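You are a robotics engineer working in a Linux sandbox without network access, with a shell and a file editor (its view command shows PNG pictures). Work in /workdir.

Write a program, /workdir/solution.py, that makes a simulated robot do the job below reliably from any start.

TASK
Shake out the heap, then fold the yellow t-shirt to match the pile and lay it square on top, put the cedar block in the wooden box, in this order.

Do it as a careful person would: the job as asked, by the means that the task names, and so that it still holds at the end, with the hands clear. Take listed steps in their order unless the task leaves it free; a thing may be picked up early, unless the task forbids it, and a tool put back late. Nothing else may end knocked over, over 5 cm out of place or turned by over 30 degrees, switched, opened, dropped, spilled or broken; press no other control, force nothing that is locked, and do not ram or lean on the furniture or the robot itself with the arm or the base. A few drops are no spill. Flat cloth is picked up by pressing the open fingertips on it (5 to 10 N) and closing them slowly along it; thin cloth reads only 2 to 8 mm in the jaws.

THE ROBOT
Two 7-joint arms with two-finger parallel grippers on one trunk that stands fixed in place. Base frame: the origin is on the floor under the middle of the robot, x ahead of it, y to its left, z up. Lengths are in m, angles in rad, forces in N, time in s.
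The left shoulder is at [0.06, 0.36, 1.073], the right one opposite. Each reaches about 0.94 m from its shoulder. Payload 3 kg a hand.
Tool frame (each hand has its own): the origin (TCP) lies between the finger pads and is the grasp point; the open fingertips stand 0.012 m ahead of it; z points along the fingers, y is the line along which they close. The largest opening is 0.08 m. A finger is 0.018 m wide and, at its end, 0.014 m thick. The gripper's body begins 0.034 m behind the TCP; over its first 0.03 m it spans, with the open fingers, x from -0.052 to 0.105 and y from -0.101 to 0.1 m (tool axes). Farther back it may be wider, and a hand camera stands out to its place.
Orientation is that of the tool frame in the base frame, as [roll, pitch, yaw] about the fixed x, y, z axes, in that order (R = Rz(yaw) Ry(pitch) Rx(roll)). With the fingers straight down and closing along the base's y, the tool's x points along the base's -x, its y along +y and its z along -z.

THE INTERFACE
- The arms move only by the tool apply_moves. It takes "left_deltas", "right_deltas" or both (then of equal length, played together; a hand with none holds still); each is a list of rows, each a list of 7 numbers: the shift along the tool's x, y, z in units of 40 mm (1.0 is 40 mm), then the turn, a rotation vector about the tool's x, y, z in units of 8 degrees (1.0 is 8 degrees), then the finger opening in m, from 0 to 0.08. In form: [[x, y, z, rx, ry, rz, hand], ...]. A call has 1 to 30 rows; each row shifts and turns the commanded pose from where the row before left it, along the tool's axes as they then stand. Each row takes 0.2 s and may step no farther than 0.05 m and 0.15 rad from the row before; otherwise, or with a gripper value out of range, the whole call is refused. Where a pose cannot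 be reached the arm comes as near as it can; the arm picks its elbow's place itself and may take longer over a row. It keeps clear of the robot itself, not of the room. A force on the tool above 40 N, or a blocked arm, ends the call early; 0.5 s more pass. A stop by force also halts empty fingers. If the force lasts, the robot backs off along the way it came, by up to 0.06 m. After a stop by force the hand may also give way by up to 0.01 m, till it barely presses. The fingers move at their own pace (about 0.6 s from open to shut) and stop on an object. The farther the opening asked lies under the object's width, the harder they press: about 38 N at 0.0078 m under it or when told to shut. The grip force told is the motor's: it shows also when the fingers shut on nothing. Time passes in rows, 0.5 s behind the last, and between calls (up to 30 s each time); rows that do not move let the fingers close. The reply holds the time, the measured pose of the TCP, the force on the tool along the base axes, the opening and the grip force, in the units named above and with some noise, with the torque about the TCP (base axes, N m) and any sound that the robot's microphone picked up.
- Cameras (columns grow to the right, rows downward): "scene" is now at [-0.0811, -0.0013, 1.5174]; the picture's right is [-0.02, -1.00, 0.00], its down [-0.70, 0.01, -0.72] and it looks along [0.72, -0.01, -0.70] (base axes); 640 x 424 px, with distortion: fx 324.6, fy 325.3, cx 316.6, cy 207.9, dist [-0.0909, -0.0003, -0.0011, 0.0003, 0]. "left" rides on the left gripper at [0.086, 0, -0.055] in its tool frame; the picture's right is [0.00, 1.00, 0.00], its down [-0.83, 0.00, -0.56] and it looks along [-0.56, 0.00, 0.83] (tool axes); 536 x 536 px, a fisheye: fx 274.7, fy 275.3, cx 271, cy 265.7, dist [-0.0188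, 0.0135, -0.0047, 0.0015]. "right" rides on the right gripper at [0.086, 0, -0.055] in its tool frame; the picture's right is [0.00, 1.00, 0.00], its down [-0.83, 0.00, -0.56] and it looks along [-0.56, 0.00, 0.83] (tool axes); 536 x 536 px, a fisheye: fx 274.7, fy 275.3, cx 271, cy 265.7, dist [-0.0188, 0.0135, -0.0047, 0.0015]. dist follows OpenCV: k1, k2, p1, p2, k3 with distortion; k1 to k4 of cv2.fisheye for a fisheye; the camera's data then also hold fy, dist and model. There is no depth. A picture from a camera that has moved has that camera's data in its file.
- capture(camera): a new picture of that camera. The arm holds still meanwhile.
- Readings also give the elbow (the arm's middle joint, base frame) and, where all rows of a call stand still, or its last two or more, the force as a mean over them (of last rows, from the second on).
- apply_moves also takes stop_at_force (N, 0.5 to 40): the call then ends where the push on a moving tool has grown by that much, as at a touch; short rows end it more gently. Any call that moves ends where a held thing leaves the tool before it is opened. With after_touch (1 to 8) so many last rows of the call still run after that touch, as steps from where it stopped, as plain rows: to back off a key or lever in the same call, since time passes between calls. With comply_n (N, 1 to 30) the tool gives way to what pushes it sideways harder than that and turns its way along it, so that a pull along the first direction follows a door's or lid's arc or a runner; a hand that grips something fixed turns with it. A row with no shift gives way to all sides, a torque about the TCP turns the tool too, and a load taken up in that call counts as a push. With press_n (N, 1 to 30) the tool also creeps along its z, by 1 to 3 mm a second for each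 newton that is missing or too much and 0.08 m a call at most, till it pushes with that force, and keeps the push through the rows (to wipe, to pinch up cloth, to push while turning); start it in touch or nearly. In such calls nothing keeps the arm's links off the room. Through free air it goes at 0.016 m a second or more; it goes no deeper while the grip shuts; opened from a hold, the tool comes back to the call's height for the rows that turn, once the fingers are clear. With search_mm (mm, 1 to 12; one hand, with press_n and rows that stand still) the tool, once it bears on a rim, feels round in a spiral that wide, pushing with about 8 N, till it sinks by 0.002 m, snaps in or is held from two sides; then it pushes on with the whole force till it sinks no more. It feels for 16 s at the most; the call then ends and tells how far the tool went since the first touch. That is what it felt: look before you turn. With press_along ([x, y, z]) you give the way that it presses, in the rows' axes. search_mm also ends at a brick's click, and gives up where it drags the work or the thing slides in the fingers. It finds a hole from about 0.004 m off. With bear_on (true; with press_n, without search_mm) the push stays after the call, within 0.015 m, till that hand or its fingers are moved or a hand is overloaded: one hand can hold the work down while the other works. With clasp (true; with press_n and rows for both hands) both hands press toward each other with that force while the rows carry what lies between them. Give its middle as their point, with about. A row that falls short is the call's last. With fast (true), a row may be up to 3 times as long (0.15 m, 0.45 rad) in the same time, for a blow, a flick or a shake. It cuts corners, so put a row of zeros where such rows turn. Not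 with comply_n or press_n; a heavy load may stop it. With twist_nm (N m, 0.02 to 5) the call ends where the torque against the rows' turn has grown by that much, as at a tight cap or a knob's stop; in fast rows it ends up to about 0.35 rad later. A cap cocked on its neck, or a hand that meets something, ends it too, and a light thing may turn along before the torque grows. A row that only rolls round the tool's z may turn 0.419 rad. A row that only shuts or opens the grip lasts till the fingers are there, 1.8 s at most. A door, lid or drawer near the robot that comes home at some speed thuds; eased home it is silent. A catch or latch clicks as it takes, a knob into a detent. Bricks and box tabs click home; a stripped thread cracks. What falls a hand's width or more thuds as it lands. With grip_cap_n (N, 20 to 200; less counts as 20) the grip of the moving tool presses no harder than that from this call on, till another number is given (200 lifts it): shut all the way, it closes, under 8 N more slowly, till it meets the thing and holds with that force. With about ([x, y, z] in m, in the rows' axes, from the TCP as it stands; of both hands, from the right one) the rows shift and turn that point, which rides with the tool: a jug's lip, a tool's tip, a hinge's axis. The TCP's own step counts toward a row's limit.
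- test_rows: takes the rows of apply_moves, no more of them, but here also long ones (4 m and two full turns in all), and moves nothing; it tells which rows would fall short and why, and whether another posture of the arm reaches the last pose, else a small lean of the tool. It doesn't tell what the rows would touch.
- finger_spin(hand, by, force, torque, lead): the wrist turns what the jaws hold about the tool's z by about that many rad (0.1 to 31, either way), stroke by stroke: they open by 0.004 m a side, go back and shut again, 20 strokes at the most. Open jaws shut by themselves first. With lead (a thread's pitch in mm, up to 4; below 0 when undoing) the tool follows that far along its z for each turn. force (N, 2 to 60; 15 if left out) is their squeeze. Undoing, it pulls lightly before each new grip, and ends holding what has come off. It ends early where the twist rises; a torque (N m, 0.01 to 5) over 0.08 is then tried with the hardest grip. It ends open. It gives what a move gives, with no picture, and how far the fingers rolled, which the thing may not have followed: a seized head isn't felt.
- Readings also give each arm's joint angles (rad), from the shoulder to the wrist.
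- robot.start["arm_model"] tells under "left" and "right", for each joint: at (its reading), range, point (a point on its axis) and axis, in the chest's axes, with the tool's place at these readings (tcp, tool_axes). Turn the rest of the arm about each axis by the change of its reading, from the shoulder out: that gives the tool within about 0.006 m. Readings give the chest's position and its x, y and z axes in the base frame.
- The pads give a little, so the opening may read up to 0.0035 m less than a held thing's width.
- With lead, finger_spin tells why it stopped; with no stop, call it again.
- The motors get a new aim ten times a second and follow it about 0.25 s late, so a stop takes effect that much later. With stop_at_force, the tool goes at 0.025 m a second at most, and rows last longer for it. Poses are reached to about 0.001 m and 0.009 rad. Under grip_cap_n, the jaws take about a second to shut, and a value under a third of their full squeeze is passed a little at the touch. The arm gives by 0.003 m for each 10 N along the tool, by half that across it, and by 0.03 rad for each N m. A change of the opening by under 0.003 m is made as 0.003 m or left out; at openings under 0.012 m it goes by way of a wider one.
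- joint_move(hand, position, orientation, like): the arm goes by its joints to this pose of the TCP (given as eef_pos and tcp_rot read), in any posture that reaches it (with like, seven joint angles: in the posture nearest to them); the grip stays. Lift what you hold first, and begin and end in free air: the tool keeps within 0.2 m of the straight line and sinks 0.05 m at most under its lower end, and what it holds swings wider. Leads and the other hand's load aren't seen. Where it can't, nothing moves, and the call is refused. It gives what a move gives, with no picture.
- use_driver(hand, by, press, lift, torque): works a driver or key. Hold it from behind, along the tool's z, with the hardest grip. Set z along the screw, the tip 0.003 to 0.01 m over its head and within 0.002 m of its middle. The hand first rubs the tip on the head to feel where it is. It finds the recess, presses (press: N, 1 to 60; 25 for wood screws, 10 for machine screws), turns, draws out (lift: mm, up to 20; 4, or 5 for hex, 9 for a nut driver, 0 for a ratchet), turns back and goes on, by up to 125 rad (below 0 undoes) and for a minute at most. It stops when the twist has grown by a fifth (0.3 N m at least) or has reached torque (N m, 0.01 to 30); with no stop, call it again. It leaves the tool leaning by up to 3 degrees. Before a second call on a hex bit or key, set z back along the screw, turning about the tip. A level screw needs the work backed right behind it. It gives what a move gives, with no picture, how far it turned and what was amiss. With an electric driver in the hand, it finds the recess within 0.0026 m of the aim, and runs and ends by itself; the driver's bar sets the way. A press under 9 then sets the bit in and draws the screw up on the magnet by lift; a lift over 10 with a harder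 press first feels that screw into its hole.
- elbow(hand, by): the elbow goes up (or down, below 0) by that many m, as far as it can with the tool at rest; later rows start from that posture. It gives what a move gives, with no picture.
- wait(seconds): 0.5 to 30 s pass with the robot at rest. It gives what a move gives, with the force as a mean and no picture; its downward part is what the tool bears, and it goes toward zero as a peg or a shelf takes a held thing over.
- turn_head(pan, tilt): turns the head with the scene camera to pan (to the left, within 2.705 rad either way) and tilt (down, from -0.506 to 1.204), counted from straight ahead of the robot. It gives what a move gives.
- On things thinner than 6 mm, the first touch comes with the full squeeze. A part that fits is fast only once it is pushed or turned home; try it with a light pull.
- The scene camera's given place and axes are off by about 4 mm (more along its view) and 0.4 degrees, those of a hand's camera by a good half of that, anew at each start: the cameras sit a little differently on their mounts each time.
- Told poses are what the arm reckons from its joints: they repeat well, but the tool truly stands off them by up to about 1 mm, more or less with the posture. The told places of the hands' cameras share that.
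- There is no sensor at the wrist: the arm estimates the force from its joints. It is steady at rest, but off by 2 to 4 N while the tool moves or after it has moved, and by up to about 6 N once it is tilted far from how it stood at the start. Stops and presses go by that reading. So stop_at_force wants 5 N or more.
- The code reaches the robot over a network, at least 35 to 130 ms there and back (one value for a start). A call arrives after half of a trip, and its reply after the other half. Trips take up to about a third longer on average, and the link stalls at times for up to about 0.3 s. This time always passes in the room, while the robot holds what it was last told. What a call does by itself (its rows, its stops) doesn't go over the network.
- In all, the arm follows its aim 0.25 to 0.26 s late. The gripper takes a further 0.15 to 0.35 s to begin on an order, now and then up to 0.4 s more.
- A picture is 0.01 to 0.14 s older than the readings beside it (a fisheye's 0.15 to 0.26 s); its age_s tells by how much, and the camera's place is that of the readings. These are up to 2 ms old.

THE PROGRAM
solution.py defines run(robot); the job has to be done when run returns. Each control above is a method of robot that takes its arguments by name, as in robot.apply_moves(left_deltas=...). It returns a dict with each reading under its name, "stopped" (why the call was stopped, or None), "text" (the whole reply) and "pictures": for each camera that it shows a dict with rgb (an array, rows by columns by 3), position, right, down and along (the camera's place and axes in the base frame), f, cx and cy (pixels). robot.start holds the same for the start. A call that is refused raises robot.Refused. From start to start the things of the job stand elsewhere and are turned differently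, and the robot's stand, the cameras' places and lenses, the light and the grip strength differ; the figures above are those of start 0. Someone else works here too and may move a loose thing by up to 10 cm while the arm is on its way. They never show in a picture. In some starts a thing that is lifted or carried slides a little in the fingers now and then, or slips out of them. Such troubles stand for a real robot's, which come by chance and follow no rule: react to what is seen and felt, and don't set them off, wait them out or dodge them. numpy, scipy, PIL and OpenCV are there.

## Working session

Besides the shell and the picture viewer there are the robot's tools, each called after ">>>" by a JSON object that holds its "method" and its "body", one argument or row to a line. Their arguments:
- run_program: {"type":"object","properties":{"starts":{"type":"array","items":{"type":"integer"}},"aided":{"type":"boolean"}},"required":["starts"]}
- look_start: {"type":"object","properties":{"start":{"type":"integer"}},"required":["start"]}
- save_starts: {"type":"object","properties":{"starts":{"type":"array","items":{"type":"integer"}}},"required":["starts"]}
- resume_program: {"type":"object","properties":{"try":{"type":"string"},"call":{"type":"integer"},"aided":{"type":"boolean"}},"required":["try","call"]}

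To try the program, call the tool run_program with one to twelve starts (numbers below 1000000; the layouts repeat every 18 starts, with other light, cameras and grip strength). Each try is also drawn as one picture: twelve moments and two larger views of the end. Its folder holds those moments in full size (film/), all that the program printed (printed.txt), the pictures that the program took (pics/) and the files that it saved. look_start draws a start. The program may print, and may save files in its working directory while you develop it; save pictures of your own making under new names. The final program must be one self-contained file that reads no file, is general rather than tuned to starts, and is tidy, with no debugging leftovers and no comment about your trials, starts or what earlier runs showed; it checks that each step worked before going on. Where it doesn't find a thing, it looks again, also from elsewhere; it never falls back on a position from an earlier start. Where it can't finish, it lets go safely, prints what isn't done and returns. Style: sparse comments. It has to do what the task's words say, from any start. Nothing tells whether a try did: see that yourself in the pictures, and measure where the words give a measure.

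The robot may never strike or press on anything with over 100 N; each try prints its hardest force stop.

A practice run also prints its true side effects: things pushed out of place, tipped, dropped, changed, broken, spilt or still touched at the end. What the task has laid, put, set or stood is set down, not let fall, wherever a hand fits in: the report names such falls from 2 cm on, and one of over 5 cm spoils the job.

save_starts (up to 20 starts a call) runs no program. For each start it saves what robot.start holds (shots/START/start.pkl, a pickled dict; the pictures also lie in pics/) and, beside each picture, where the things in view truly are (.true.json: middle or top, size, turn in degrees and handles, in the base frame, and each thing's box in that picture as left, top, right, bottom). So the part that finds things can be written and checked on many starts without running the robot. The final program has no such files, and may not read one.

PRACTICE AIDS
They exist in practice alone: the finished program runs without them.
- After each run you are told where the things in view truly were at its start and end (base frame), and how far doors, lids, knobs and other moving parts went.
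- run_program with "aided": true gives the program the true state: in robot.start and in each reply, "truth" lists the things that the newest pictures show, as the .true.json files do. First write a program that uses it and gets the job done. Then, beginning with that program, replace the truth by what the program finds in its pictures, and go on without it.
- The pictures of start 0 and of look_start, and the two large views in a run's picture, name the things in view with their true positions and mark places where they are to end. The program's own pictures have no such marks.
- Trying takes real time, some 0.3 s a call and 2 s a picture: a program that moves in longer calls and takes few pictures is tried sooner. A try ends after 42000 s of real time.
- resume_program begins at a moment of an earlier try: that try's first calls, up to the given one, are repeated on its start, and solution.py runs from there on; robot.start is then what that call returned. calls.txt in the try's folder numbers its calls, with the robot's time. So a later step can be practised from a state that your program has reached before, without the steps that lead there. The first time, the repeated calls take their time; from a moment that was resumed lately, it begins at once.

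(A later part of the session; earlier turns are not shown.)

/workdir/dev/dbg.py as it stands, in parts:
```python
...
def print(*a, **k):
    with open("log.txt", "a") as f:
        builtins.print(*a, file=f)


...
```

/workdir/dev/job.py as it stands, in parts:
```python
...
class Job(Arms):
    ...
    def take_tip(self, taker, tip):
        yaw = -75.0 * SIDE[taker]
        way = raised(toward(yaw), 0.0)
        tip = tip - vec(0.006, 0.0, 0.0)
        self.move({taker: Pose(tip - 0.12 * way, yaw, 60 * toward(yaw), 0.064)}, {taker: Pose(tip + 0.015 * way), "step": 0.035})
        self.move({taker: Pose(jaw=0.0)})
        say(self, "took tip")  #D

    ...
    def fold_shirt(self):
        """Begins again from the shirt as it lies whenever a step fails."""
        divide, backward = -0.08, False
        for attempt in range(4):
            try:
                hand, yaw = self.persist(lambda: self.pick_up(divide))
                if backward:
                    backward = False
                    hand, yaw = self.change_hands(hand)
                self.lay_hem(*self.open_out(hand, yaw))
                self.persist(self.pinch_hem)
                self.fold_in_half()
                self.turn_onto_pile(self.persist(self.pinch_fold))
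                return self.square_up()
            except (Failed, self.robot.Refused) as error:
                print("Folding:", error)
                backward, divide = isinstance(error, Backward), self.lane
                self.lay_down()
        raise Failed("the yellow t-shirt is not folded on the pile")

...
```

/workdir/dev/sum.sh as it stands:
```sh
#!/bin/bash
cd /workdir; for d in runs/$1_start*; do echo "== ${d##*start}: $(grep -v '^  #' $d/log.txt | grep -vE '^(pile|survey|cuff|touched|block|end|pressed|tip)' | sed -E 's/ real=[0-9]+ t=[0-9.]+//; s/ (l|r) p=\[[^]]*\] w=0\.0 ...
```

>>> {"method": "run_program", "body": {
  "starts": [54,55,56,57,58,59,60,61,62,63,64,65],
  "aided": true
}}

```text
start 54: the program ran to its end; ended at 642 s after 352 calls; force stops 0; side effects: none; picture: runs/024_start54/film.png
truly, at the start (base frame, m): yellow t-shirt middle [0.699, 0.277, 0.762], its own corners (two of the hem, then the upper outer ends) [[0.695, 0.356, 0.731], [0.704, 0.284, 0.731], [0.601, 0.228, 0.731], [0.776, 0.332, 0.731]], the middle of its top edge [0.677, 0.193, 0.735], 20% lying open; cedar block middle [0.63, -0.443, 0.74], turned -76.0 degrees; wooden box top [0.72, -0.215, 0.735], turned -94.0 degrees; folded green t-shirt middle [0.716, -0.181, 0.766], turned -92.0 degrees; folded blue t-shirt middle [0.726, -0.192, 0.745], turned -95.0 degrees; wooden box middle [0.72, -0.215, 0.75], turned -94.0 degrees
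truly, at the end (base frame, m): yellow t-shirt middle [0.728, 0.131, 0.756], its own corners (two of the hem, then the upper outer ends) [[0.818, 0.22, 0.734], [0.601, 0.121, 0.732], [0.711, 0.112, 0.731], [0.604, 0.205, 0.741]], the middle of its top edge [0.793, 0.173, 0.772], 21% lying open; cedar block middle [0.63, -0.443, 0.74], turned -76.0 degrees; wooden box top [0.72, -0.215, 0.735], turned -94.0 degrees; folded green t-shirt middle [0.716, -0.181, 0.766], turned -92.0 degrees; folded blue t-shirt middle [0.726, -0.192, 0.745], turned -95.0 degrees; wooden box middle [0.72, -0.215, 0.75], turned -94.0 degrees

start 55: the program ran to its end; ended at 250 s after 135 calls; force stops 0; side effects: none; picture: runs/024_start55/film.png
truly, at the start (base frame, m): yellow t-shirt middle [0.799, 0.177, 0.762], its own corners (two of the hem, then the upper outer ends) [[0.795, 0.256, 0.731], [0.804, 0.184, 0.731], [0.701, 0.128, 0.731], [0.876, 0.232, 0.731]], the middle of its top edge [0.777, 0.093, 0.735], 20% lying open; cedar block middle [0.712, -0.528, 0.74], turned -97.0 degrees; wooden box top [0.825, -0.31, 0.735], turned -90.0 degrees
truly, at the end (base frame, m): yellow t-shirt middle [0.811, -0.281, 0.786], its own corners (two of the hem, then the upper outer ends) [[0.91, -0.223, 0.786], [0.884, -0.342, 0.782], [0.831, -0.276, 0.778], [0.834, -0.289, 0.784]], the middle of its top edge [0.925, -0.272, 0.778], 32% lying open; cedar block middle [0.804, -0.419, 0.745], turned -1.0 degrees; folded green t-shirt middle [0.818, -0.277, 0.766], turned -89.0 degrees; wooden box middle [0.825, -0.31, 0.75], turned -90.0 degrees; folded blue t-shirt middle [0.829, -0.284, 0.745], turned -91.0 degrees; pink basket middle [0.873,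 0.497, 0.772], turned 8.0 degrees

start 56: the program ran to its end; ended at 468 s after 323 calls; force stops 0; side effects: none; picture: runs/024_start56/film.png
truly, at the start (base frame, m): yellow t-shirt middle [0.731, 0.183, 0.762], its own corners (two of the hem, then the upper outer ends) [[0.735, 0.104, 0.731], [0.726, 0.176, 0.731], [0.829, 0.232, 0.731], [0.654, 0.128, 0.731]], the middle of its top edge [0.753, 0.267, 0.735], 21% lying open; cedar block middle [0.67, -0.542, 0.74], turned -70.0 degrees; wooden box top [0.775, -0.31, 0.735], turned -90.0 degrees; folded green t-shirt middle [0.768, -0.277, 0.766], turned -89.0 degrees; folded blue t-shirt middle [0.779, -0.284, 0.745], turned -91.0 degrees; wooden box middle [0.775, -0.31, 0.75], turned -90.0 degrees
truly, at the end (base frame, m): yellow t-shirt middle [0.692, -0.024, 0.769], its own corners (two of the hem, then the upper outer ends) [[0.659, -0.044, 0.731], [0.776, -0.045, 0.738], [0.773, -0.005, 0.771], [0.636, -0.074, 0.731]], the middle of its top edge [0.72, -0.119, 0.743], 14% lying open; cedar block middle [0.67, -0.542, 0.74], turned -70.0 degrees; wooden box top [0.775, -0.31, 0.735], turned -90.0 degrees; pink basket middle [0.788, 0.464, 0.772], turned -1.0 degrees

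start 57: the program ran to its end; ended at 524 s after 337 calls; force stops 0; side effects: none; picture: runs/024_start57/film.png
truly, at the start (base frame, m): yellow t-shirt middle [0.699, 0.177, 0.762], its own corners (two of the hem, then the upper outer ends) [[0.695, 0.256, 0.731], [0.704, 0.184, 0.731], [0.601, 0.128, 0.731], [0.776, 0.232, 0.731]], the middle of its top edge [0.677, 0.093, 0.735], 20% lying open; cedar block middle [0.59, -0.517, 0.74], turned -92.0 degrees; wooden box top [0.719, -0.307, 0.735], turned -84.0 degrees; folded green t-shirt middle [0.709, -0.274, 0.766], turned -82.0 degrees; folded blue t-shirt middle [0.722, -0.276, 0.745], turned -85.0 degrees; wooden box middle [0.719, -0.307, 0.75], turned -84.0 degrees
truly, at the end (base frame, m): yellow t-shirt middle [0.621, -0.02, 0.756], its own corners (two of the hem, then the upper outer ends) [[0.628, 0.05, 0.731], [0.646, 0.048, 0.732], [0.687, 0.047, 0.743], [0.541, 0.029, 0.731]], the middle of its top edge [0.639, -0.062, 0.778], 21% lying open; cedar block middle [0.59, -0.517, 0.74], turned -92.0 degrees; wooden box top [0.719, -0.307, 0.735], turned -84.0 degrees; pink basket middle [0.776, 0.505, 0.772], turned -2.0 degrees

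start 58: the program ran to its end; ended at 546 s after 320 calls; force stops 0; side effects: none; picture: runs/024_start58/film.png
truly, at the start (base frame, m): yellow t-shirt middle [0.681, 0.183, 0.762], its own corners (two of the hem, then the upper outer ends) [[0.685, 0.104, 0.731], [0.676, 0.176, 0.731], [0.779, 0.232, 0.731], [0.604, 0.128, 0.731]], the middle of its top edge [0.703, 0.267, 0.735], 21% lying open; cedar block middle [0.608, -0.529, 0.74], turned -85.0 degrees; wooden box top [0.728, -0.31, 0.735], turned -93.0 degrees; folded green t-shirt middle [0.723, -0.276, 0.766], turned -92.0 degrees; folded blue t-shirt middle [0.733, -0.287, 0.745], turned -95.0 degrees; wooden box middle [0.728, -0.31, 0.75], turned -93.0 degrees; pink basket middle [0.719, 0.481, 0.772], turned -2.0 degrees
truly, at the end (base frame, m): yellow t-shirt middle [0.727, 0.049, 0.75], its own corners (two of the hem, then the upper outer ends) [[0.564, 0.114, 0.732], [0.8, 0.018, 0.777], [0.687, 0.019, 0.731], [0.823, 0.122, 0.733]], the middle of its top edge [0.689, 0.03, 0.737], 26% lying open; cedar block middle [0.608, -0.529, 0.74], turned -85.0 degrees; wooden box top [0.728, -0.31, 0.735], turned -93.0 degrees; folded green t-shirt middle [0.723, -0.276, 0.766], turned -92.0 degrees; folded blue t-shirt middle [0.733, -0.287, 0.745], turned -95.0 degrees; wooden box middle [0.728, -0.31, 0.75], turned -93.0 degrees

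start 59: the program ran to its end; ended at 447 s after 250 calls; force stops 0; side effects: none; picture: runs/024_start59/film.png
truly, at the start (base frame, m): yellow t-shirt middle [0.731, 0.233, 0.762], its own corners (two of the hem, then the upper outer ends) [[0.735, 0.154, 0.731], [0.726, 0.226, 0.731], [0.829, 0.282, 0.731], [0.654, 0.178, 0.731]], the middle of its top edge [0.753, 0.317, 0.735], 21% lying open; cedar block middle [0.676, -0.468, 0.74], turned -72.0 degrees; wooden box top [0.775, -0.259, 0.735], turned -90.0 degrees; folded green t-shirt middle [0.768, -0.225, 0.766], turned -89.0 degrees; folded blue t-shirt middle [0.779, -0.233, 0.745], turned -92.0 degrees; wooden box middle [0.775, -0.259, 0.75], turned -90.0 degrees
truly, at the end (base frame, m): yellow t-shirt middle [0.76, -0.221, 0.788], its own corners (two of the hem, then the upper outer ends) [[0.847, -0.188, 0.784], [0.855, -0.26, 0.78], [0.793, -0.176, 0.777], [0.768, -0.226, 0.781]], the middle of its top edge [0.874, -0.228, 0.778], 30% lying open; cedar block middle [0.75, -0.362, 0.745], turned 0.0 degrees; folded green t-shirt middle [0.768, -0.225, 0.766], turned -89.0 degrees; wooden box middle [0.775, -0.259, 0.75], turned -90.0 degrees; pink basket middle [0.796, 0.532, 0.772], turned -1.0 degrees; folded blue t-shirt middle [0.779, -0.233, 0.745], turned -92.0 degrees

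start 60: the program ran to its end; ended at 153 s after 99 calls; force stops 0; side effects: none; picture: runs/024_start60/film.png
truly, at the start (base frame, m): yellow t-shirt middle [0.681, 0.133, 0.762], its own corners (two of the hem, then the upper outer ends) [[0.685, 0.054, 0.731], [0.676, 0.126, 0.731], [0.779, 0.182, 0.731], [0.604, 0.078, 0.731]], the middle of its top edge [0.703, 0.217, 0.735], 21% lying open; cedar block middle [0.611, -0.578, 0.74], turned -91.0 degrees; wooden box top [0.708, -0.361, 0.735], turned -94.0 degrees; folded green t-shirt middle [0.704, -0.328, 0.766], turned -92.0 degrees; wooden box middle [0.708, -0.361, 0.75], turned -94.0 degrees; folded blue t-shirt middle [0.714, -0.339, 0.745], turned -95.0 degrees
truly, at the end (base frame, m): yellow t-shirt middle [0.681, 0.01, 0.736], its own corners (two of the hem, then the upper outer ends) [[0.735, -0.152, 0.752], [0.734, 0.168, 0.753], [0.691, 0.196, 0.731], [0.679, -0.17, 0.74]], the middle of its top edge [0.802, 0.01, 0.733], 53% lying open; cedar block middle [0.611, -0.578, 0.74], turned -91.0 degrees; wooden box top [0.708, -0.361, 0.735], turned -94.0 degrees; folded green t-shirt middle [0.704, -0.328, 0.766], turned -92.0 degrees; folded blue t-shirt middle [0.714, -0.339, 0.745], turned -95.0 degrees; wooden box middle [0.708, -0.361, 0.75], turned -94.0 degrees; pink basket middle [0.743, 0.43, 0.772], turned 0.0 degrees

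start 61: the program ran to its end; ended at 343 s after 192 calls; force stops 1, the hardest at 93 N; side effects: none; picture: runs/024_start61/film.png
truly, at the start (base frame, m): yellow t-shirt middle [0.681, 0.183, 0.762], its own corners (two of the hem, then the upper outer ends) [[0.685, 0.104, 0.731], [0.676, 0.176, 0.731], [0.779, 0.232, 0.731], [0.604, 0.128, 0.731]], the middle of its top edge [0.703, 0.267, 0.735], 21% lying open; cedar block middle [0.623, -0.519, 0.74], turned -79.0 degrees; wooden box top [0.741, -0.306, 0.735], turned -85.0 degrees; folded green t-shirt middle [0.732, -0.273, 0.766], turned -84.0 degrees; folded blue t-shirt middle [0.745, -0.276, 0.745], turned -86.0 degrees; wooden box middle [0.741, -0.306, 0.75], turned -85.0 degrees; pink basket middle [0.728, 0.477, 0.772], turned 7.0 degrees
truly, at the end (base frame, m): yellow t-shirt middle [0.721, 0.034, 0.753], its own corners (two of the hem, then the upper outer ends) [[0.661, 0.016, 0.731], [0.797, -0.017, 0.732], [0.652, 0.087, 0.749], [0.767, 0.116, 0.735]], the middle of its top edge [0.658, 0.064, 0.758], 26% lying open; cedar block middle [0.623, -0.519, 0.74], turned -79.0 degrees; wooden box top [0.741, -0.306, 0.735], turned -85.0 degrees; folded green t-shirt middle [0.732, -0.273, 0.766], turned -84.0 degrees; folded blue t-shirt middle [0.745, -0.276, 0.745], turned -86.0 degrees; wooden box middle [0.741, -0.306, 0.75], turned -85.0 degrees

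start 62: the program ran to its end; ended at 377 s after 231 calls; force stops 0; side effects: none; picture: runs/024_start62/film.png
truly, at the start (base frame, m): yellow t-shirt middle [0.699, 0.177, 0.762], its own corners (two of the hem, then the upper outer ends) [[0.695, 0.256, 0.731], [0.704, 0.184, 0.731], [0.601, 0.128, 0.731], [0.776, 0.232, 0.731]], the middle of its top edge [0.677, 0.093, 0.735], 20% lying open; cedar block middle [0.596, -0.544, 0.74], turned -96.0 degrees; wooden box top [0.722, -0.309, 0.735], turned -87.0 degrees; folded green t-shirt middle [0.713, -0.276, 0.766], turned -86.0 degrees; folded blue t-shirt middle [0.727, -0.281, 0.745], turned -88.0 degrees; wooden box middle [0.722, -0.309, 0.75], turned -87.0 degrees; pink basket middle [0.761, 0.472, 0.772], turned 13.0 degrees
truly, at the end (base frame, m): yellow t-shirt middle [0.69, 0.086, 0.754], its own corners (two of the hem, then the upper outer ends) [[0.626, 0.116, 0.732], [0.6, 0.077, 0.774], [0.896, 0.098, 0.747], [0.582, 0.103, 0.742]], the middle of its top edge [0.695, 0.124, 0.793], 22% lying open; cedar block middle [0.596, -0.544, 0.74], turned -96.0 degrees; wooden box top [0.723, -0.293, 0.735], turned -84.0 degrees; folded green t-shirt middle [0.711, -0.26, 0.766], turned -83.0 degrees; folded blue t-shirt middle [0.725, -0.262, 0.745], turned -86.0 degrees; wooden box middle [0.723, -0.293, 0.75], turned -84.0 degrees

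start 63: the program ran to its end; ended at 330 s after 212 calls; force stops 0; side effects: none; picture: runs/024_start63/film.png
truly, at the start (base frame, m): yellow t-shirt middle [0.699, 0.177, 0.762], its own corners (two of the hem, then the upper outer ends) [[0.695, 0.256, 0.731], [0.704, 0.184, 0.731], [0.601, 0.128, 0.731], [0.776, 0.232, 0.731]], the middle of its top edge [0.677, 0.093, 0.735], 20% lying open; cedar block middle [0.591, -0.546, 0.74], turned -73.0 degrees; wooden box top [0.768, -0.312, 0.735], turned -92.0 degrees; folded green t-shirt middle [0.763, -0.278, 0.766], turned -91.0 degrees; folded blue t-shirt middle [0.773, -0.288, 0.745], turned -94.0 degrees; wooden box middle [0.768, -0.312, 0.75], turned -92.0 degrees
truly, at the end (base frame, m): yellow t-shirt middle [0.64, -0.006, 0.758], its own corners (two of the hem, then the upper outer ends) [[0.604, 0.007, 0.75], [0.542, 0.0, 0.756], [0.573, 0.035, 0.731], [0.692, 0.06, 0.731]], the middle of its top edge [0.624, -0.036, 0.732], 16% lying open; cedar block middle [0.591, -0.546, 0.74], turned -73.0 degrees; wooden box top [0.768, -0.312, 0.735], turned -92.0 degrees; folded green t-shirt middle [0.763, -0.278, 0.766], turned -91.0 degrees; pink basket middle [0.754, 0.484, 0.772], turned -9.0 degrees; folded blue t-shirt middle [0.773, -0.288, 0.745], turned -94.0 degrees; wooden box middle [0.768, -0.312, 0.75], turned -92.0 degrees

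start 64: the program ran to its end; ended at 326 s after 170 calls; force stops 0; side effects: none; picture: runs/024_start64/film.png
truly, at the start (base frame, m): yellow t-shirt middle [0.699, 0.077, 0.762], its own corners (two of the hem, then the upper outer ends) [[0.695, 0.156, 0.731], [0.704, 0.084, 0.731], [0.601, 0.028, 0.731], [0.776, 0.132, 0.731]], the middle of its top edge [0.677, -0.007, 0.735], 20% lying open; cedar block middle [0.591, -0.577, 0.74], turned -109.0 degrees; wooden box top [0.798, -0.409, 0.735], turned -97.0 degrees; folded green t-shirt middle [0.795, -0.375, 0.766], turned -96.0 degrees; folded blue t-shirt middle [0.805, -0.389, 0.745], turned -98.0 degrees; wooden box middle [0.798, -0.409, 0.75], turned -97.0 degrees
truly, at the end (base frame, m): yellow t-shirt middle [0.787, -0.382, 0.788], its own corners (two of the hem, then the upper outer ends) [[0.874, -0.341, 0.779], [0.877, -0.443, 0.78], [0.823, -0.343, 0.778], [0.795, -0.386, 0.782]], the middle of its top edge [0.899, -0.403, 0.778], 29% lying open; cedar block middle [0.763, -0.517, 0.745], turned -5.0 degrees; folded green t-shirt middle [0.795, -0.375, 0.766], turned -96.0 degrees; pink basket middle [0.778, 0.375, 0.772], turned -8.0 degrees; wooden box middle [0.798, -0.409, 0.75], turned -97.0 degrees; folded blue t-shirt middle [0.805, -0.389, 0.745], turned -98.0 degrees

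start 65: the program ran to its end; ended at 173 s after 94 calls; force stops 1, the hardest at 40 N; side effects: none; picture: runs/024_start65/film.png
truly, at the start (base frame, m): yellow t-shirt middle [0.681, 0.133, 0.762], its own corners (two of the hem, then the upper outer ends) [[0.685, 0.054, 0.731], [0.676, 0.126, 0.731], [0.779, 0.182, 0.731], [0.604, 0.078, 0.731]], the middle of its top edge [0.703, 0.217, 0.735], 21% lying open; cedar block middle [0.599, -0.555, 0.74], turned -88.0 degrees; wooden box top [0.728, -0.362, 0.735], turned -89.0 degrees; folded green t-shirt middle [0.721, -0.329, 0.766], turned -88.0 degrees; folded blue t-shirt middle [0.732, -0.336, 0.745], turned -91.0 degrees
truly, at the end (base frame, m): yellow t-shirt middle [0.716, -0.326, 0.788], its own corners (two of the hem, then the upper outer ends) [[0.797, -0.276, 0.787], [0.821, -0.377, 0.783], [0.758, -0.302, 0.777], [0.725, -0.331, 0.782]], the middle of its top edge [0.827, -0.308, 0.778], 31% lying open; cedar block middle [0.707, -0.469, 0.745], turned 1.0 degrees; folded green t-shirt middle [0.721, -0.329, 0.766], turned -88.0 degrees; wooden box middle [0.728, -0.362, 0.75], turned -89.0 degrees; folded blue t-shirt middle [0.732, -0.336, 0.745], turned -91.0 degrees; pink basket middle [0.756, 0.427, 0.772], turned -6.0 degrees
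```

```bash
cd /workdir
dev/sum.sh 024 | sed -E 's/hang yaw (-?[0-9]+) print \.00([0-9]+)/h\1:\2/g; s/took tip/T/g; s/curtain/C/g; s/pinched/P/g; s/Folding: /!!/g; s/\(the readings[^|]*//g; s/(C \.[0-9]+ \.[0-9]+) -?\.[0-9]+ \.00([0-9]+)/\1 \2/g; s/body len [^|]*/body/g; s/placed [^|]* out/placed/g'
```

```text
== 54: P 03.2|FAULT in shake|!!the cloth is not in the fingers|P 08.5|h219:00|h34:04|T 43.7 03.6|C .254 .156 -0.060 .0014|h-75:21|T 02.7 04.2|C .298 .300 -0.012 .0000|hem .304|P 02.2 02.1|hh .434 .240 .011 .0037|body|P 01.5|body|fold .079|P 08.5|placed .022|placed .021|placed .018|!!a loose end sticks out|P 05.6|h219:00|h34:02|T 02.4 04.8|C .278 .084 -0.084 .0000|h-75:06|h-120:31|T 02.4 02.2|C .270 .212 -0.036 .0000|h75:13|h-20:00|T 02.4 02.2|C .294 .268 -0.028 .0000|h-20:09|h242:35|T 02.4 02.4|C .278 .148 -0.048 .0033|h242:35|T 02.4 02.4|C .294 .136 -0.054 .0042|h242:43|T 02.5 02.4|C .290 .160 -0.042 .0036|h-75:24|T 02.5 00.6|h-75:25|T 02.5 01.7|C .294 .156 -0.040 .0031|!!the shirt did not hang open|P 06.7|h219:11|h34:03|T 02.8 04.5|C .254 .184 -0.064 .0000|h-75:00|h-120:00|T 02.7 23.9|C .202 .140 -0.028 .0000|h75:00|h-20:18|T 04.1 04.3|C .198 .132 00|h-20:11|h242:04|T 22.7 03.6|C .214 .132 -0.028 .0000|h-75:32|T 03.6 00.0|h-75:32|T 03.6 00.0|h-75:32|T 03.6 00.0|h-75:32|T 03.6 01.8|C .266 .244 -0.008 .0000|!!the shirt did not hang open|Stopped: the yellow t-shirt is not folded on the pile. Not done: folding the yellow t-shirt onto the pile; putting the cedar block in the box.|
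== 55: P 03.7|h-81:35|T 03.5 12.4|C .278 .304 00|FAULT in lay_hem|!!the cloth is not in the fingers|P 05.3|h-81:19|T 05.1 07.4|C .266 .244 00|h-81:00|h88:00|T 05.1 00.0|h88:00|h59:00|T 05.1 01.6|C .302 .304 00|hem .322|P 04.6 05.5|hh .410 .264 .017 .0041|body|P 05.3|body|fold .061|P 07.6|placed .008|placed .004|
== 56: P 04.2|h-99:37|T 03.8 02.9|C .282 .304 00|hem .306|P 03.2 03.5|FAULT in fold_in_half|!!the cloth is not in the fingers|P 04.8|h-81:02|h85:00|T 04.8 01.3|C .122 .364 00|h75:00|h120:00|T 15.4 01.3|C .314 .300 00|hem .303|P 03.2 02.2|hh .418 .272 .006 .0039|body|P 03.2|body|P 02.9|body|!!the side did not fold|P 06.1|h-81:03|h85:00|T 05.4 04.8|C .250 .152 06|h75:11|h120:36|T 10.2 03.5|!!out of reach|P 03.8|h-81:00|h85:15|T 03.2 00.0|h85:10|h59:07|T 03.2 00.0|h59:04|h-206:00|T 02.9 00.0|h-206:00|h-111:00|T 02.9 05.4|C .218 .160 00|h-111:00|h-16:00|T 02.6 03.2|C .290 .212 00|h75:00|!!out of reach|Stopped: the yellow t-shirt is not folded on the pile. Not done: folding the yellow t-shirt onto the pile; putting the cedar block in the box.|
== 57: P 04.0|h-81:39|T 03.7 02.4|C .282 .296 00|hem .310|P 03.3 03.3|hh .402 .324 -0.015 .0042|body|P 04.2|body|fold .061|P 07.9|FAULT in turn_onto_pile|!!the cloth is not in the fingers|P 02.2|h219:06|h34:00|T 02.4 02.2|C .314 .116 -0.028 .0017|h-75:00|h-120:00|T 02.4 44.0|C .278 .128 -0.034 .0000|h-120:00|h-25:00|T 02.2 02.4|C .226 .112 -0.070 .0000|h-25:00|h70:03|T 02.2 14.1|C .174 .148 -0.104 .0000|h70:00|h-195:00|T 02.4 04.6|C .262 .200 -0.006 .0000|h75:00|!!out of reach|P 04.6|h219:00|h34:24|T 00.0 04.4|h34:28|T 00.0 04.4|h34:29|T 00.0 04.4|h34:29|T 00.0 04.4|h34:29|T 00.0 04.4|h34:26|T 00.0 04.4|h34:27|T 00.0 04.4|h34:28|T 00.0 04.4|!!the shirt did not hang open|P 04.8|h-81:10|h85:00|T 04.6 02.6|C .230 .104 -0.038 .0000|h75:00|h120:00|T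 02.4 02.4|C .222 .324 -0.040 .0005|h120:00|!!out of reach|Stopped: the yellow t-shirt is not folded on the pile. Not done: folding the yellow t-shirt onto the pile; putting the cedar block in the box.|
== 58: P 04.8|FAULT other hand|h-99:37|P 04.9|h90:35|T 33.2 04.9|C .290 .308 -0.024 .0036|hem .310|P 07.0 03.1|hh .458 .232 -0.014 .0000|!!the shirt lies on its back|P 07.1|P 07.8|h-90:00|h84:00|T 07.0 02.7|C .158 .236 00|h75:02|h120:03|T 02.0 02.6|C .358 .152 40|h-75:08|h20:00|T 01.9 02.6|C .298 .132 00|h75:00|!!out of reach|P 06.6|!!out of reach|P 07.0|h219:00|h34:00|T 14.6 05.1|C .198 .128 00|h-75:00|h-120:00|T 04.6 02.6|C .258 .256 00|h75:00|h-20:00|T 03.2 02.6|C .150 .328 00|h-20:00|h236:00|T 02.6 02.6|C .310 .240 00|h-75:00|h20:00|T 02.6 02.6|C .302 .164 00|h75:00|h-20:00|T 00.0 02.4|h-20:00|h236:00|T 08.8 02.4|C .302 .172 00|h-75:00|h20:00|T 03.7 02.9|C .250 .260 00|!!the shirt did not hang open|Stopped: the yellow t-shirt is not folded on the pile. Not done: folding the yellow t-shirt onto the pile; putting the cedar block in the box.|
== 59: P 04.0|h-93:00|h90:00|T 03.5 03.5|C .294 .304 00|hem .310|P 03.2 03.5|hh .430 .320 -0.004 .0045|body|P 03.7|body|fold .061|P 08.0|placed .003|placed .004|!!FAULT at the last check|!!no cuff of the yellow shirt was found|P 00.0|P 04.7|h237:01|h58:13|T 14.0 04.5|C .234 .188 -0.096 .0026|h-75:21|T 03.0 02.5|C .294 .244 -0.016 .0027|h75:00|h120:00|T 02.5 02.5|C .294 .232 -0.022 .0022|h120:20|T 03.0 02.5|C .298 .232 -0.026 .0041|h-75:43|T 03.0 03.5|C .310 .316 -0.020 .0000|hem .316|P 03.2 03.2|hh .422 .320 .018 .0044|body|P 03.0|body|fold .067|P 06.7|placed .007|placed .003|
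== 60: P 03.8|h-102:27|T 03.5 02.6|C .306 .312 00|hem .310|P 03.8 03.8|hh .418 .324 .037 .0041|body|P 04.5|FAULT in fold_side|!!the cloth is not in the fingers|!!no cuff of the yellow shirt was found|!!no cuff of the yellow shirt was found|!!no cuff of the yellow shirt was found|Stopped: the yellow t-shirt is not folded on the pile. Not done: folding the yellow t-shirt onto the pile; putting the cedar block in the box.|
== 61: P 02.7|h-99:11|h84:00|T 02.6 02.5|FAULT in shake|C .538 .348 00|!!the cloth is not in the fingers|!!stopped in row 4 (left hand): the force on the tool passed its limit at 93 N |!!no cuff of the yellow shirt was found|P 05.1|h-72:02|h-226:11|T 04.6 02.4|C .246 .148 16|h-226:11|h68:00|T 04.7 02.5|C .262 .124 -0.036 .0000|h68:00|h-197:21|T 04.5 18.3|C .282 .124 29|h-197:19|T 04.5 02.3|C .266 .132 22|h75:19|T 32.8 02.3|C .318 .152 -0.002 .0000|h75:00|h-20:03|T 43.6 02.3|C .238 .112 00|h-20:00|h236:00|T 03.1 02.3|C .314 .220 -0.004 .0000|h236:00|h150:00|T 03.4 02.3|C .286 .128 00|!!the shirt did not hang open|Stopped: the yellow t-shirt is not folded on the pile. Not done: folding the yellow t-shirt onto the pile; putting the cedar block in the box.|
== 62: P 03.8|h-81:41|T 03.8 04.3|C .278 .308 00|hem .310|P 03.5 03.8|hh .394 .344 .024 .0044|body|P 04.1|body|fold .065|P 08.4|FAULT in turn_onto_pile|!!the cloth is not in the fingers|P 04.6|h219:26|T 02.7 04.3|C .338 .096 -0.038 .0000|h-75:00|h-226:34|T 02.4 00.0|h-226:29|T 02.4 00.0|h-226:28|T 02.4 00.0|h-226:28|T 02.4 00.0|h-226:27|T 02.4 00.0|h-226:25|T 02.4 00.0|h-226:25|T 02.4 02.2|C .306 .204 -0.012 .0020|!!the shirt did not hang open|P 04.6|h-81:00|h84:00|T 04.6 23.0|!!out of reach|P 12.2|!!out of reach|Stopped: the yellow t-shirt is not folded on the pile. Not done: folding the yellow t-shirt onto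 the pile; putting the cedar block in the box.|
== 63: P 03.1|h-81:34|T 03.1 03.6|C .282 .300 00|hem .306|P 03.2 03.6|hh .414 .292 .021 .0041|body|P 02.7|body|fold .061|P 08.3|placed .004|placed .005|!!FAULT at the last check|P 03.7|h219:00|h34:13|T 24.0 03.4|C .262 .216 -0.058 .0040|h-75:29|T 01.9 01.4|C .270 .252 -0.032 .0000|h75:00|h120:31|T 02.4 01.2|C .242 .240 -0.002 .0000|h-75:02|h20:00|T 02.4 10.5|C .290 .188 -0.016 .0000|h75:00|!!out of reach|!!no cuff of the yellow shirt was found|!!no cuff of the yellow shirt was found|Stopped: the yellow t-shirt is not folded on the pile. Not done: folding the yellow t-shirt onto the pile; putting the cedar block in the box.|
== 64: P 04.4|h-81:40|T 04.2 03.4|C .282 .308 00|hem .308|P 03.6 03.4|hh .418 .260 .023 .0044|FAULT in fold_in_half|!!the cloth is not in the fingers|P 06.5|h219:00|h34:00|T 18.2 03.9|C .134 .276 -0.008 .0000|h-75:00|h-120:00|T 03.1 02.6|C .310 .228 -0.004 .0019|h-120:00|h-25:00|T 03.1 02.6|C .170 .228 -0.036 .0000|h-25:00|h70:00|T 03.1 03.4|C .314 .308 -0.004 .0000|hem .304|P 07.5 03.1|hh .378 .324 .032 .0040|body|P 03.6|body|fold .063|P 08.6|placed .005|placed .007|
== 65: P 03.2|h-102:26|T 02.8 02.4|C .302 .308 00|hem .313|P 03.2 03.5|hh .390 .360 .020 .0043|body|P 03.5|body|fold .063|P 07.7|placed .005|placed .003|
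```

```bash
cd /workdir; cat > dev/an2.py <<'E'
# which corner each hand holds at each stretch_out (from the truth in aided logs)
import sys,re,ast,glob,numpy as np
for d in sorted(glob.glob('/workdir/runs/%s_start*'%sys.argv[1])):
    out=[]
    for l in open(d+'/log.txt'):
        if l.startswith('cuff') and 'None' not in l: out.append('c%.2f'%float(re.search(r'\(([\d.]+)\)',l).group(1)))
        if l.startswith('tip'): span=l.split()[-1]
        if l.startswith('Folding'): out.append('!!')
        if l.startswith('FAULT'): out.append('F')
        if 'stretch_out_scene' in l and '{' in l:
            t=ast.literal_eval(l[l.index('{'):]); c=np.array(t['own_corners']+[t['neck']])
            lane=float(re.search(r'survey ([-\d. ]+)\n',open(d+'/log.txt').read()).group(1).split()[4]); e=float(re.search(r'survey ([-\d. ]+)\n',open(d+'/log.txt').read()).group(1).split()[1])
            s=''
            for sg in (1,-1):
                p=np.array([e+.05,lane+sg*.49*float(span),1.19]); dd=np.linalg.norm(c-p,axis=1); k=dd.argmin()
                s+=['h0','h1','S2','S3','nk'][k]+'(%d)'%(dd[k]*100)
            out.append(s+span[1:4])
    print(d[-2:],' '.join(out))
E
python3 dev/an2.py 024; grep -n "stop= s" runs/024_start65/log.txt | cut -c1-260; grep -n -B3 -A1 "93 N" runs/024_start61/log.txt | cut -c1-330
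```

```text
54 c0.82 c0.83 F !! c0.95 c0.83 c0.82 S2(2)S3(8).27 S2(2)S3(2).43 !! c0.83 c0.78 c0.80 c0.82 c0.82 S3(1)h1(15).27 S3(1)h1(2).46 S3(2)h1(2).45 nk(3)h1(2).44 nk(2)h1(2).43 nk(1)h1(2).43 nk(1)h1(2).43 !! c0.85 c0.81 c0.81 S3(1)h1(8).37 S3(1)h1(2).46 S3(2)h1(2).44 S3(2)h1(2).46 S3(2)h1(4).45 !!
55 c0.82 c0.83 S2(5)S3(3).41 F !! c0.82 c0.81 S2(1)h0(2).42 S2(1)S3(1).42
56 c0.98 c0.83 S2(3)S3(1).42 F !! c0.78 c0.77 c0.79 S2(3)S3(4).34 S2(6)S3(3).44 !! c0.82 c0.82 h1(16)S3(1).35 !! c0.93 c0.99 h0(4)S2(2).46 h0(4)S2(2).46 !!
57 c0.85 c0.89 S2(5)S3(5).42 F !! c0.82 c0.82 h1(6)S3(18).33 h1(7)S3(2).40 h1(7)nk(11).41 h1(7)nk(7).40 h1(9)S3(3).41 !! c0.78 c0.84 !! c0.82 c0.84 c0.80 c0.82 c0.81 h0(4)nk(2).30 h0(6)nk(2).44 !!
58 c0.96 c0.89 F S3(4)S2(2).39 !! c0.82 c0.82 S2(12)S3(3).33 h1(2)S3(4).46 h1(3)nk(2).46 !! c0.74 c0.75 !! c0.80 c0.76 h0(9)nk(2).28 h0(9)S2(3).38 S3(3)S2(3).43 h0(0)S2(3).47 h0(0)S2(5).47 h0(3)S2(5).47 h0(2)nk(2).43 !!
59 c0.97 c0.94 S2(3)S3(0).43 !! c0.83 c0.79 c0.82 c0.78 c0.84 c0.78 !! c0.81 c0.85 c0.80 c0.81 c0.80 c0.79 c0.78 S2(2)nk(19).25 S2(2)h0(2).46 S2(2)h0(2).45 S2(2)h0(2).46 S2(2)S3(1).44
60 c0.98 c0.83 S2(3)S3(0).43 F !! c0.84 c0.82 c0.84 c0.82 c0.84 c0.82 !! c0.85 c0.82 c0.84 c0.82 c0.86 c0.82 !! c0.82 c0.83 c0.82 c0.86 c0.82 c0.83 !!
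61 c0.98 c0.79 F S2(42)h0(46).41 !! c0.82 c0.77 !! c0.85 c0.72 c0.73 c0.73 c0.75 c0.71 !! c0.83 c0.73 c0.71 nk(7)h0(2).43 nk(5)h0(3).42 nk(6)h0(6).43 nk(6)h0(5).43 S2(5)h0(5).42 nk(5)h0(4).44 S2(2)h0(5).44 S2(5)h0(5).46 !!
62 c0.87 c0.91 S2(4)S3(2).42 F !! c0.82 c0.82 S2(2)h0(6).32 S2(2)h0(0).49 !! c0.86 c0.81 !! c0.77 c0.77 !!
63 c0.87 c0.88 S2(4)S3(3).41 !! c0.82 c0.82 c0.82 c0.81 c0.82 S3(1)h1(4).32 S3(1)h1(5).48 S3(2)h1(5).48 S3(2)h1(2).46 !! c0.81 c0.82 c0.82 c0.81 c0.87 c0.81 !! c0.82 c0.87 c0.82 c0.83 c0.83 c0.82 !!
64 c0.92 c0.88 S2(5)S3(2).41 F !! c0.91 c0.96 S2(3)S3(3).33 S2(3)h0(2).43 S2(3)S3(1).44 S2(2)S3(1).42
65 c0.96 c0.92 S2(4)S3(3).40
9:touched real=166 t=12.8 l p=[0.748, 0.2, 0.749] w=0.0500 F=[1.5, 1.6, 2.8] e=1.19 r p=[0.517, -0.317, 1.069] w=0.0801 F=[-1.7, 0.4, 0.1] e=1.40 stop= stopped in row 2 (left hand): the force on the tool changed by as much as was asked; the commanded pose now 
35:pressed real=2730 t=114.1 l p=[0.517, 0.344, 1.07] w=0.0801 F=[1.8, 0.8, 0.5] e=1.40 r p=[0.717, -0.334, 0.8] w=0.0801 F=[-0.2, 1.4, 2.5] e=1.25 stop= stopped in row 2 (right hand): the force on the tool changed by as much as was asked; the commanded pose n
44:block down real=3317 t=147.7 l p=[0.514, 0.345, 1.07] w=0.0801 F=[0.7, 1.4, 0.1] e=1.40 r p=[0.682, -0.595, 0.751] w=0.0311 F=[-2.4, 0.4, -0.4] e=1.21 stop= stopped in row 2 (right hand): the force on the tool passed its limit at 40 N (the readings are from
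50:block down real=3397 t=166.6 l p=[0.514, 0.345, 1.07] w=0.0801 F=[0.9, 1.9, 0.7] e=1.40 r p=[0.708, -0.472, 0.755] w=0.0693 F=[-0.5, 1.3, 1.8] e=1.22 stop= stopped in row 2 (right hand): the force on the tool changed by as much as was asked; the commanded p
24-cuff (np.float32(0.81994146), array([0.579, 0.337]), np.float64(-40.0))
25-  # v_11_pick_up_left t=68.4 {'centre': [0.601, 0.183, 0.748], 'corners': [[0.682, 0.27, 0.744], [0.58, 0.327, 0.758], [0.535, -0.056, 0.738], [0.554, -0.062, 0.74]], 'top_z': 0.794, 'own_corners': [[0.545, -0.063, 0.734], [0.688, 0.143, 0.732], [0.577, 0.286, 0.769], [0.621, 0.099, 0.731]], 'lies_open': 0.29, 'neck': [0.689,
26-cuff (np.float32(0.7717109), array([0.573, 0.333]), np.float64(-36.0))
27:Folding: stopped in row 4 (left hand): the force on the tool passed its limit at 93 N (the readings are from after the stop); the commanded pose is now the measured one
28-  # v_12_pick_up_left t=77.6 {'centre': [0.601, 0.183, 0.747], 'corners': [[0.682, 0.27, 0.744], [0.584, 0.328, 0.749], [0.535, -0.056, 0.738], [0.554, -0.062, 0.74]], 'top_z': 0.795, 'own_corners': [[0.545, -0.062, 0.734], [0.688, 0.143, 0.732], [0.578, 0.291, 0.764], [0.621, 0.099, 0.731]], 'lies_open': 0.29, 'neck': [0.689
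```

```bash
cd /workdir; cat > dev/an3.py <<'E'
import sys,re,ast,glob,numpy as np
N=['h0','h1','S2','S3','nk']
for d in sorted(glob.glob('/workdir/runs/%s_start*'%sys.argv[1])):
    out=[];t=None;seen=False
    for l in open(d+'/log.txt'):
        if l.startswith('Folding'): seen=True
        if 'hang_scene' in l and '{' in l: t=ast.literal_eval(l[l.index('{'):])
        if l.startswith('tip') and seen:
            tip=np.array([float(x) for x in re.findall(r'-?\d+\.\d*',l)][:3]); c=np.array(t['own_corners']+[t['neck']])
            top=c[:,2].argmax(); o=np.argsort(c[:,2]); a,b=o[:2]
            k=np.linalg.norm(c-tip,axis=1).argmin()
            out.append('%s%d:%s%d,%s+%d/%d>%s'%(N[top],(1.33-c[top,2])*100,N[a],(1.33-c[a,2])*100,N[b],(c[b,2]-c[a,2])*100,np.linalg.norm((c[a]-c[b])[:2])*100,N[k]))
    u=[o for i,o in enumerate(out) if i==0 or o[:4]!=out[i-1][:4] or o[-2:]!=out[i-1][-2:]]
    print(d[-2:],' '.join(u))
E
python3 dev/an3.py 024; grep -n -B2 "out of reach" runs/024_start63/log.txt | cut -c1-60; awk '{print $1,$2,$4}' runs/024_start63/calls.txt | sed -n 135,165p | tr '\n' ';'; ls runs/024_start63/pics | tail -3; cat runs/024_start63/printed.txt | head
```

```text
54 S36:S229,h1+0/7>S2 S20:h046,S3+1/5>S3 h112:S329,h0+4/5>S3 S30:h148,S2+5/9>h1 h12:S347,nk+7/11>S3 h11:S349,nk+8/10>nk nk0:h142,h0+2/8>h0 h110:S338,h0+7/10>S3 S31:h148,S2+1/3>h1 h10:S345,h0+23/13>S3 S31:h147,S2+4/11>h1
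55 S21:h045,S3+3/3>S3 S21:h045,S3+3/8>h0
56 S20:S336,nk+16/13>S3 S312:h159,S2+1/4>S2 S213:S337,h0+6/6>S3 S310:h155,S2+3/4>h1 h01:S247,nk+6/5>S2 h00:S248,nk+5/3>S2
57 S317:S234,h1+2/7>h1 h17:S339,nk+2/16>S3 h18:S339,nk+2/10>S3 S30:h145,S2+2/16>S2 h06:S230,nk+1/13>nk nk6:h051,h1+1/3>h0
58 S29:S335,h0+6/12>S3 S310:h155,S2+5/7>h1 h13:S347,nk+0/18>nk S20:h032,S3+3/4>S3 h09:S240,nk+10/10>S2 S21:h046,S3+2/2>S3 S20:h047,S3+3/8>h0 h00:S248,nk+6/9>S2 S24:h047,S3+8/10>h0 h01:S246,nk+5/11>nk
59 nk18:S227,h1+3/5>S2 S22:h047,S3+4/6>h0 h01:S247,nk+6/8>S2 S21:h047,S3+1/8>S3
60 
61 nk7:h045,h1+9/6>h0 nk6:h045,h1+9/7>h0 nk7:h045,h1+8/7>h0 nk6:h045,h1+8/9>h0 h03:S244,nk+4/6>S2 h04:S244,nk+3/10>nk h04:S245,nk+3/6>S2 h04:S246,nk+4/6>nk
62 h012:S244,h1+10/5>S2 S21:h048,S3+4/11>h0 S21:h049,S3+5/8>S3 S21:h050,S3+5/8>h0 S23:h043,S3+7/9>h0
63 h14:S333,h0+5/7>S3 S31:h151,S2+3/6>h1 h15:S350,nk+9/7>S3 S32:h148,S2+5/11>h1
64 S32:S235,h0+14/10>S2 S21:h045,S3+2/10>h0 S20:h045,S3+2/4>S3
65 
90-  # v_41_hang_left t=253.3 {'centre': [0.617, -0.018, 1.0
91-hang yaw 75 print 0.0000
92:Folding: out of reach
135 230.6 capture;136 233.6 apply_moves;137 235.0 apply_moves;138 239.2 apply_moves;139 242.2 apply_moves;140 242.2 capture;141 243.9 apply_moves;142 244.9 apply_moves;143 247.0 apply_moves;144 248.5 apply_moves;145 252.3 apply_moves;146 253.3 wait;147 253.4 capture;148 253.5 capture;149 254.6 apply_moves;150 255.3 apply_moves;151 256.1 apply_moves;152 256.9 apply_moves;153 257.7 apply_moves;154 258.5 apply_moves;155 259.3 apply_moves;156 260.2 apply_moves;157 261.4 apply_moves;158 265.0 apply_moves;159 266.0 apply_moves;160 267.0 apply_moves;161 267.8 apply_moves;162 268.6 apply_moves;163 269.4 apply_moves;164 270.2 apply_moves;165 271.0 apply_moves;230_right.png
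235_right.json
235_right.png
```

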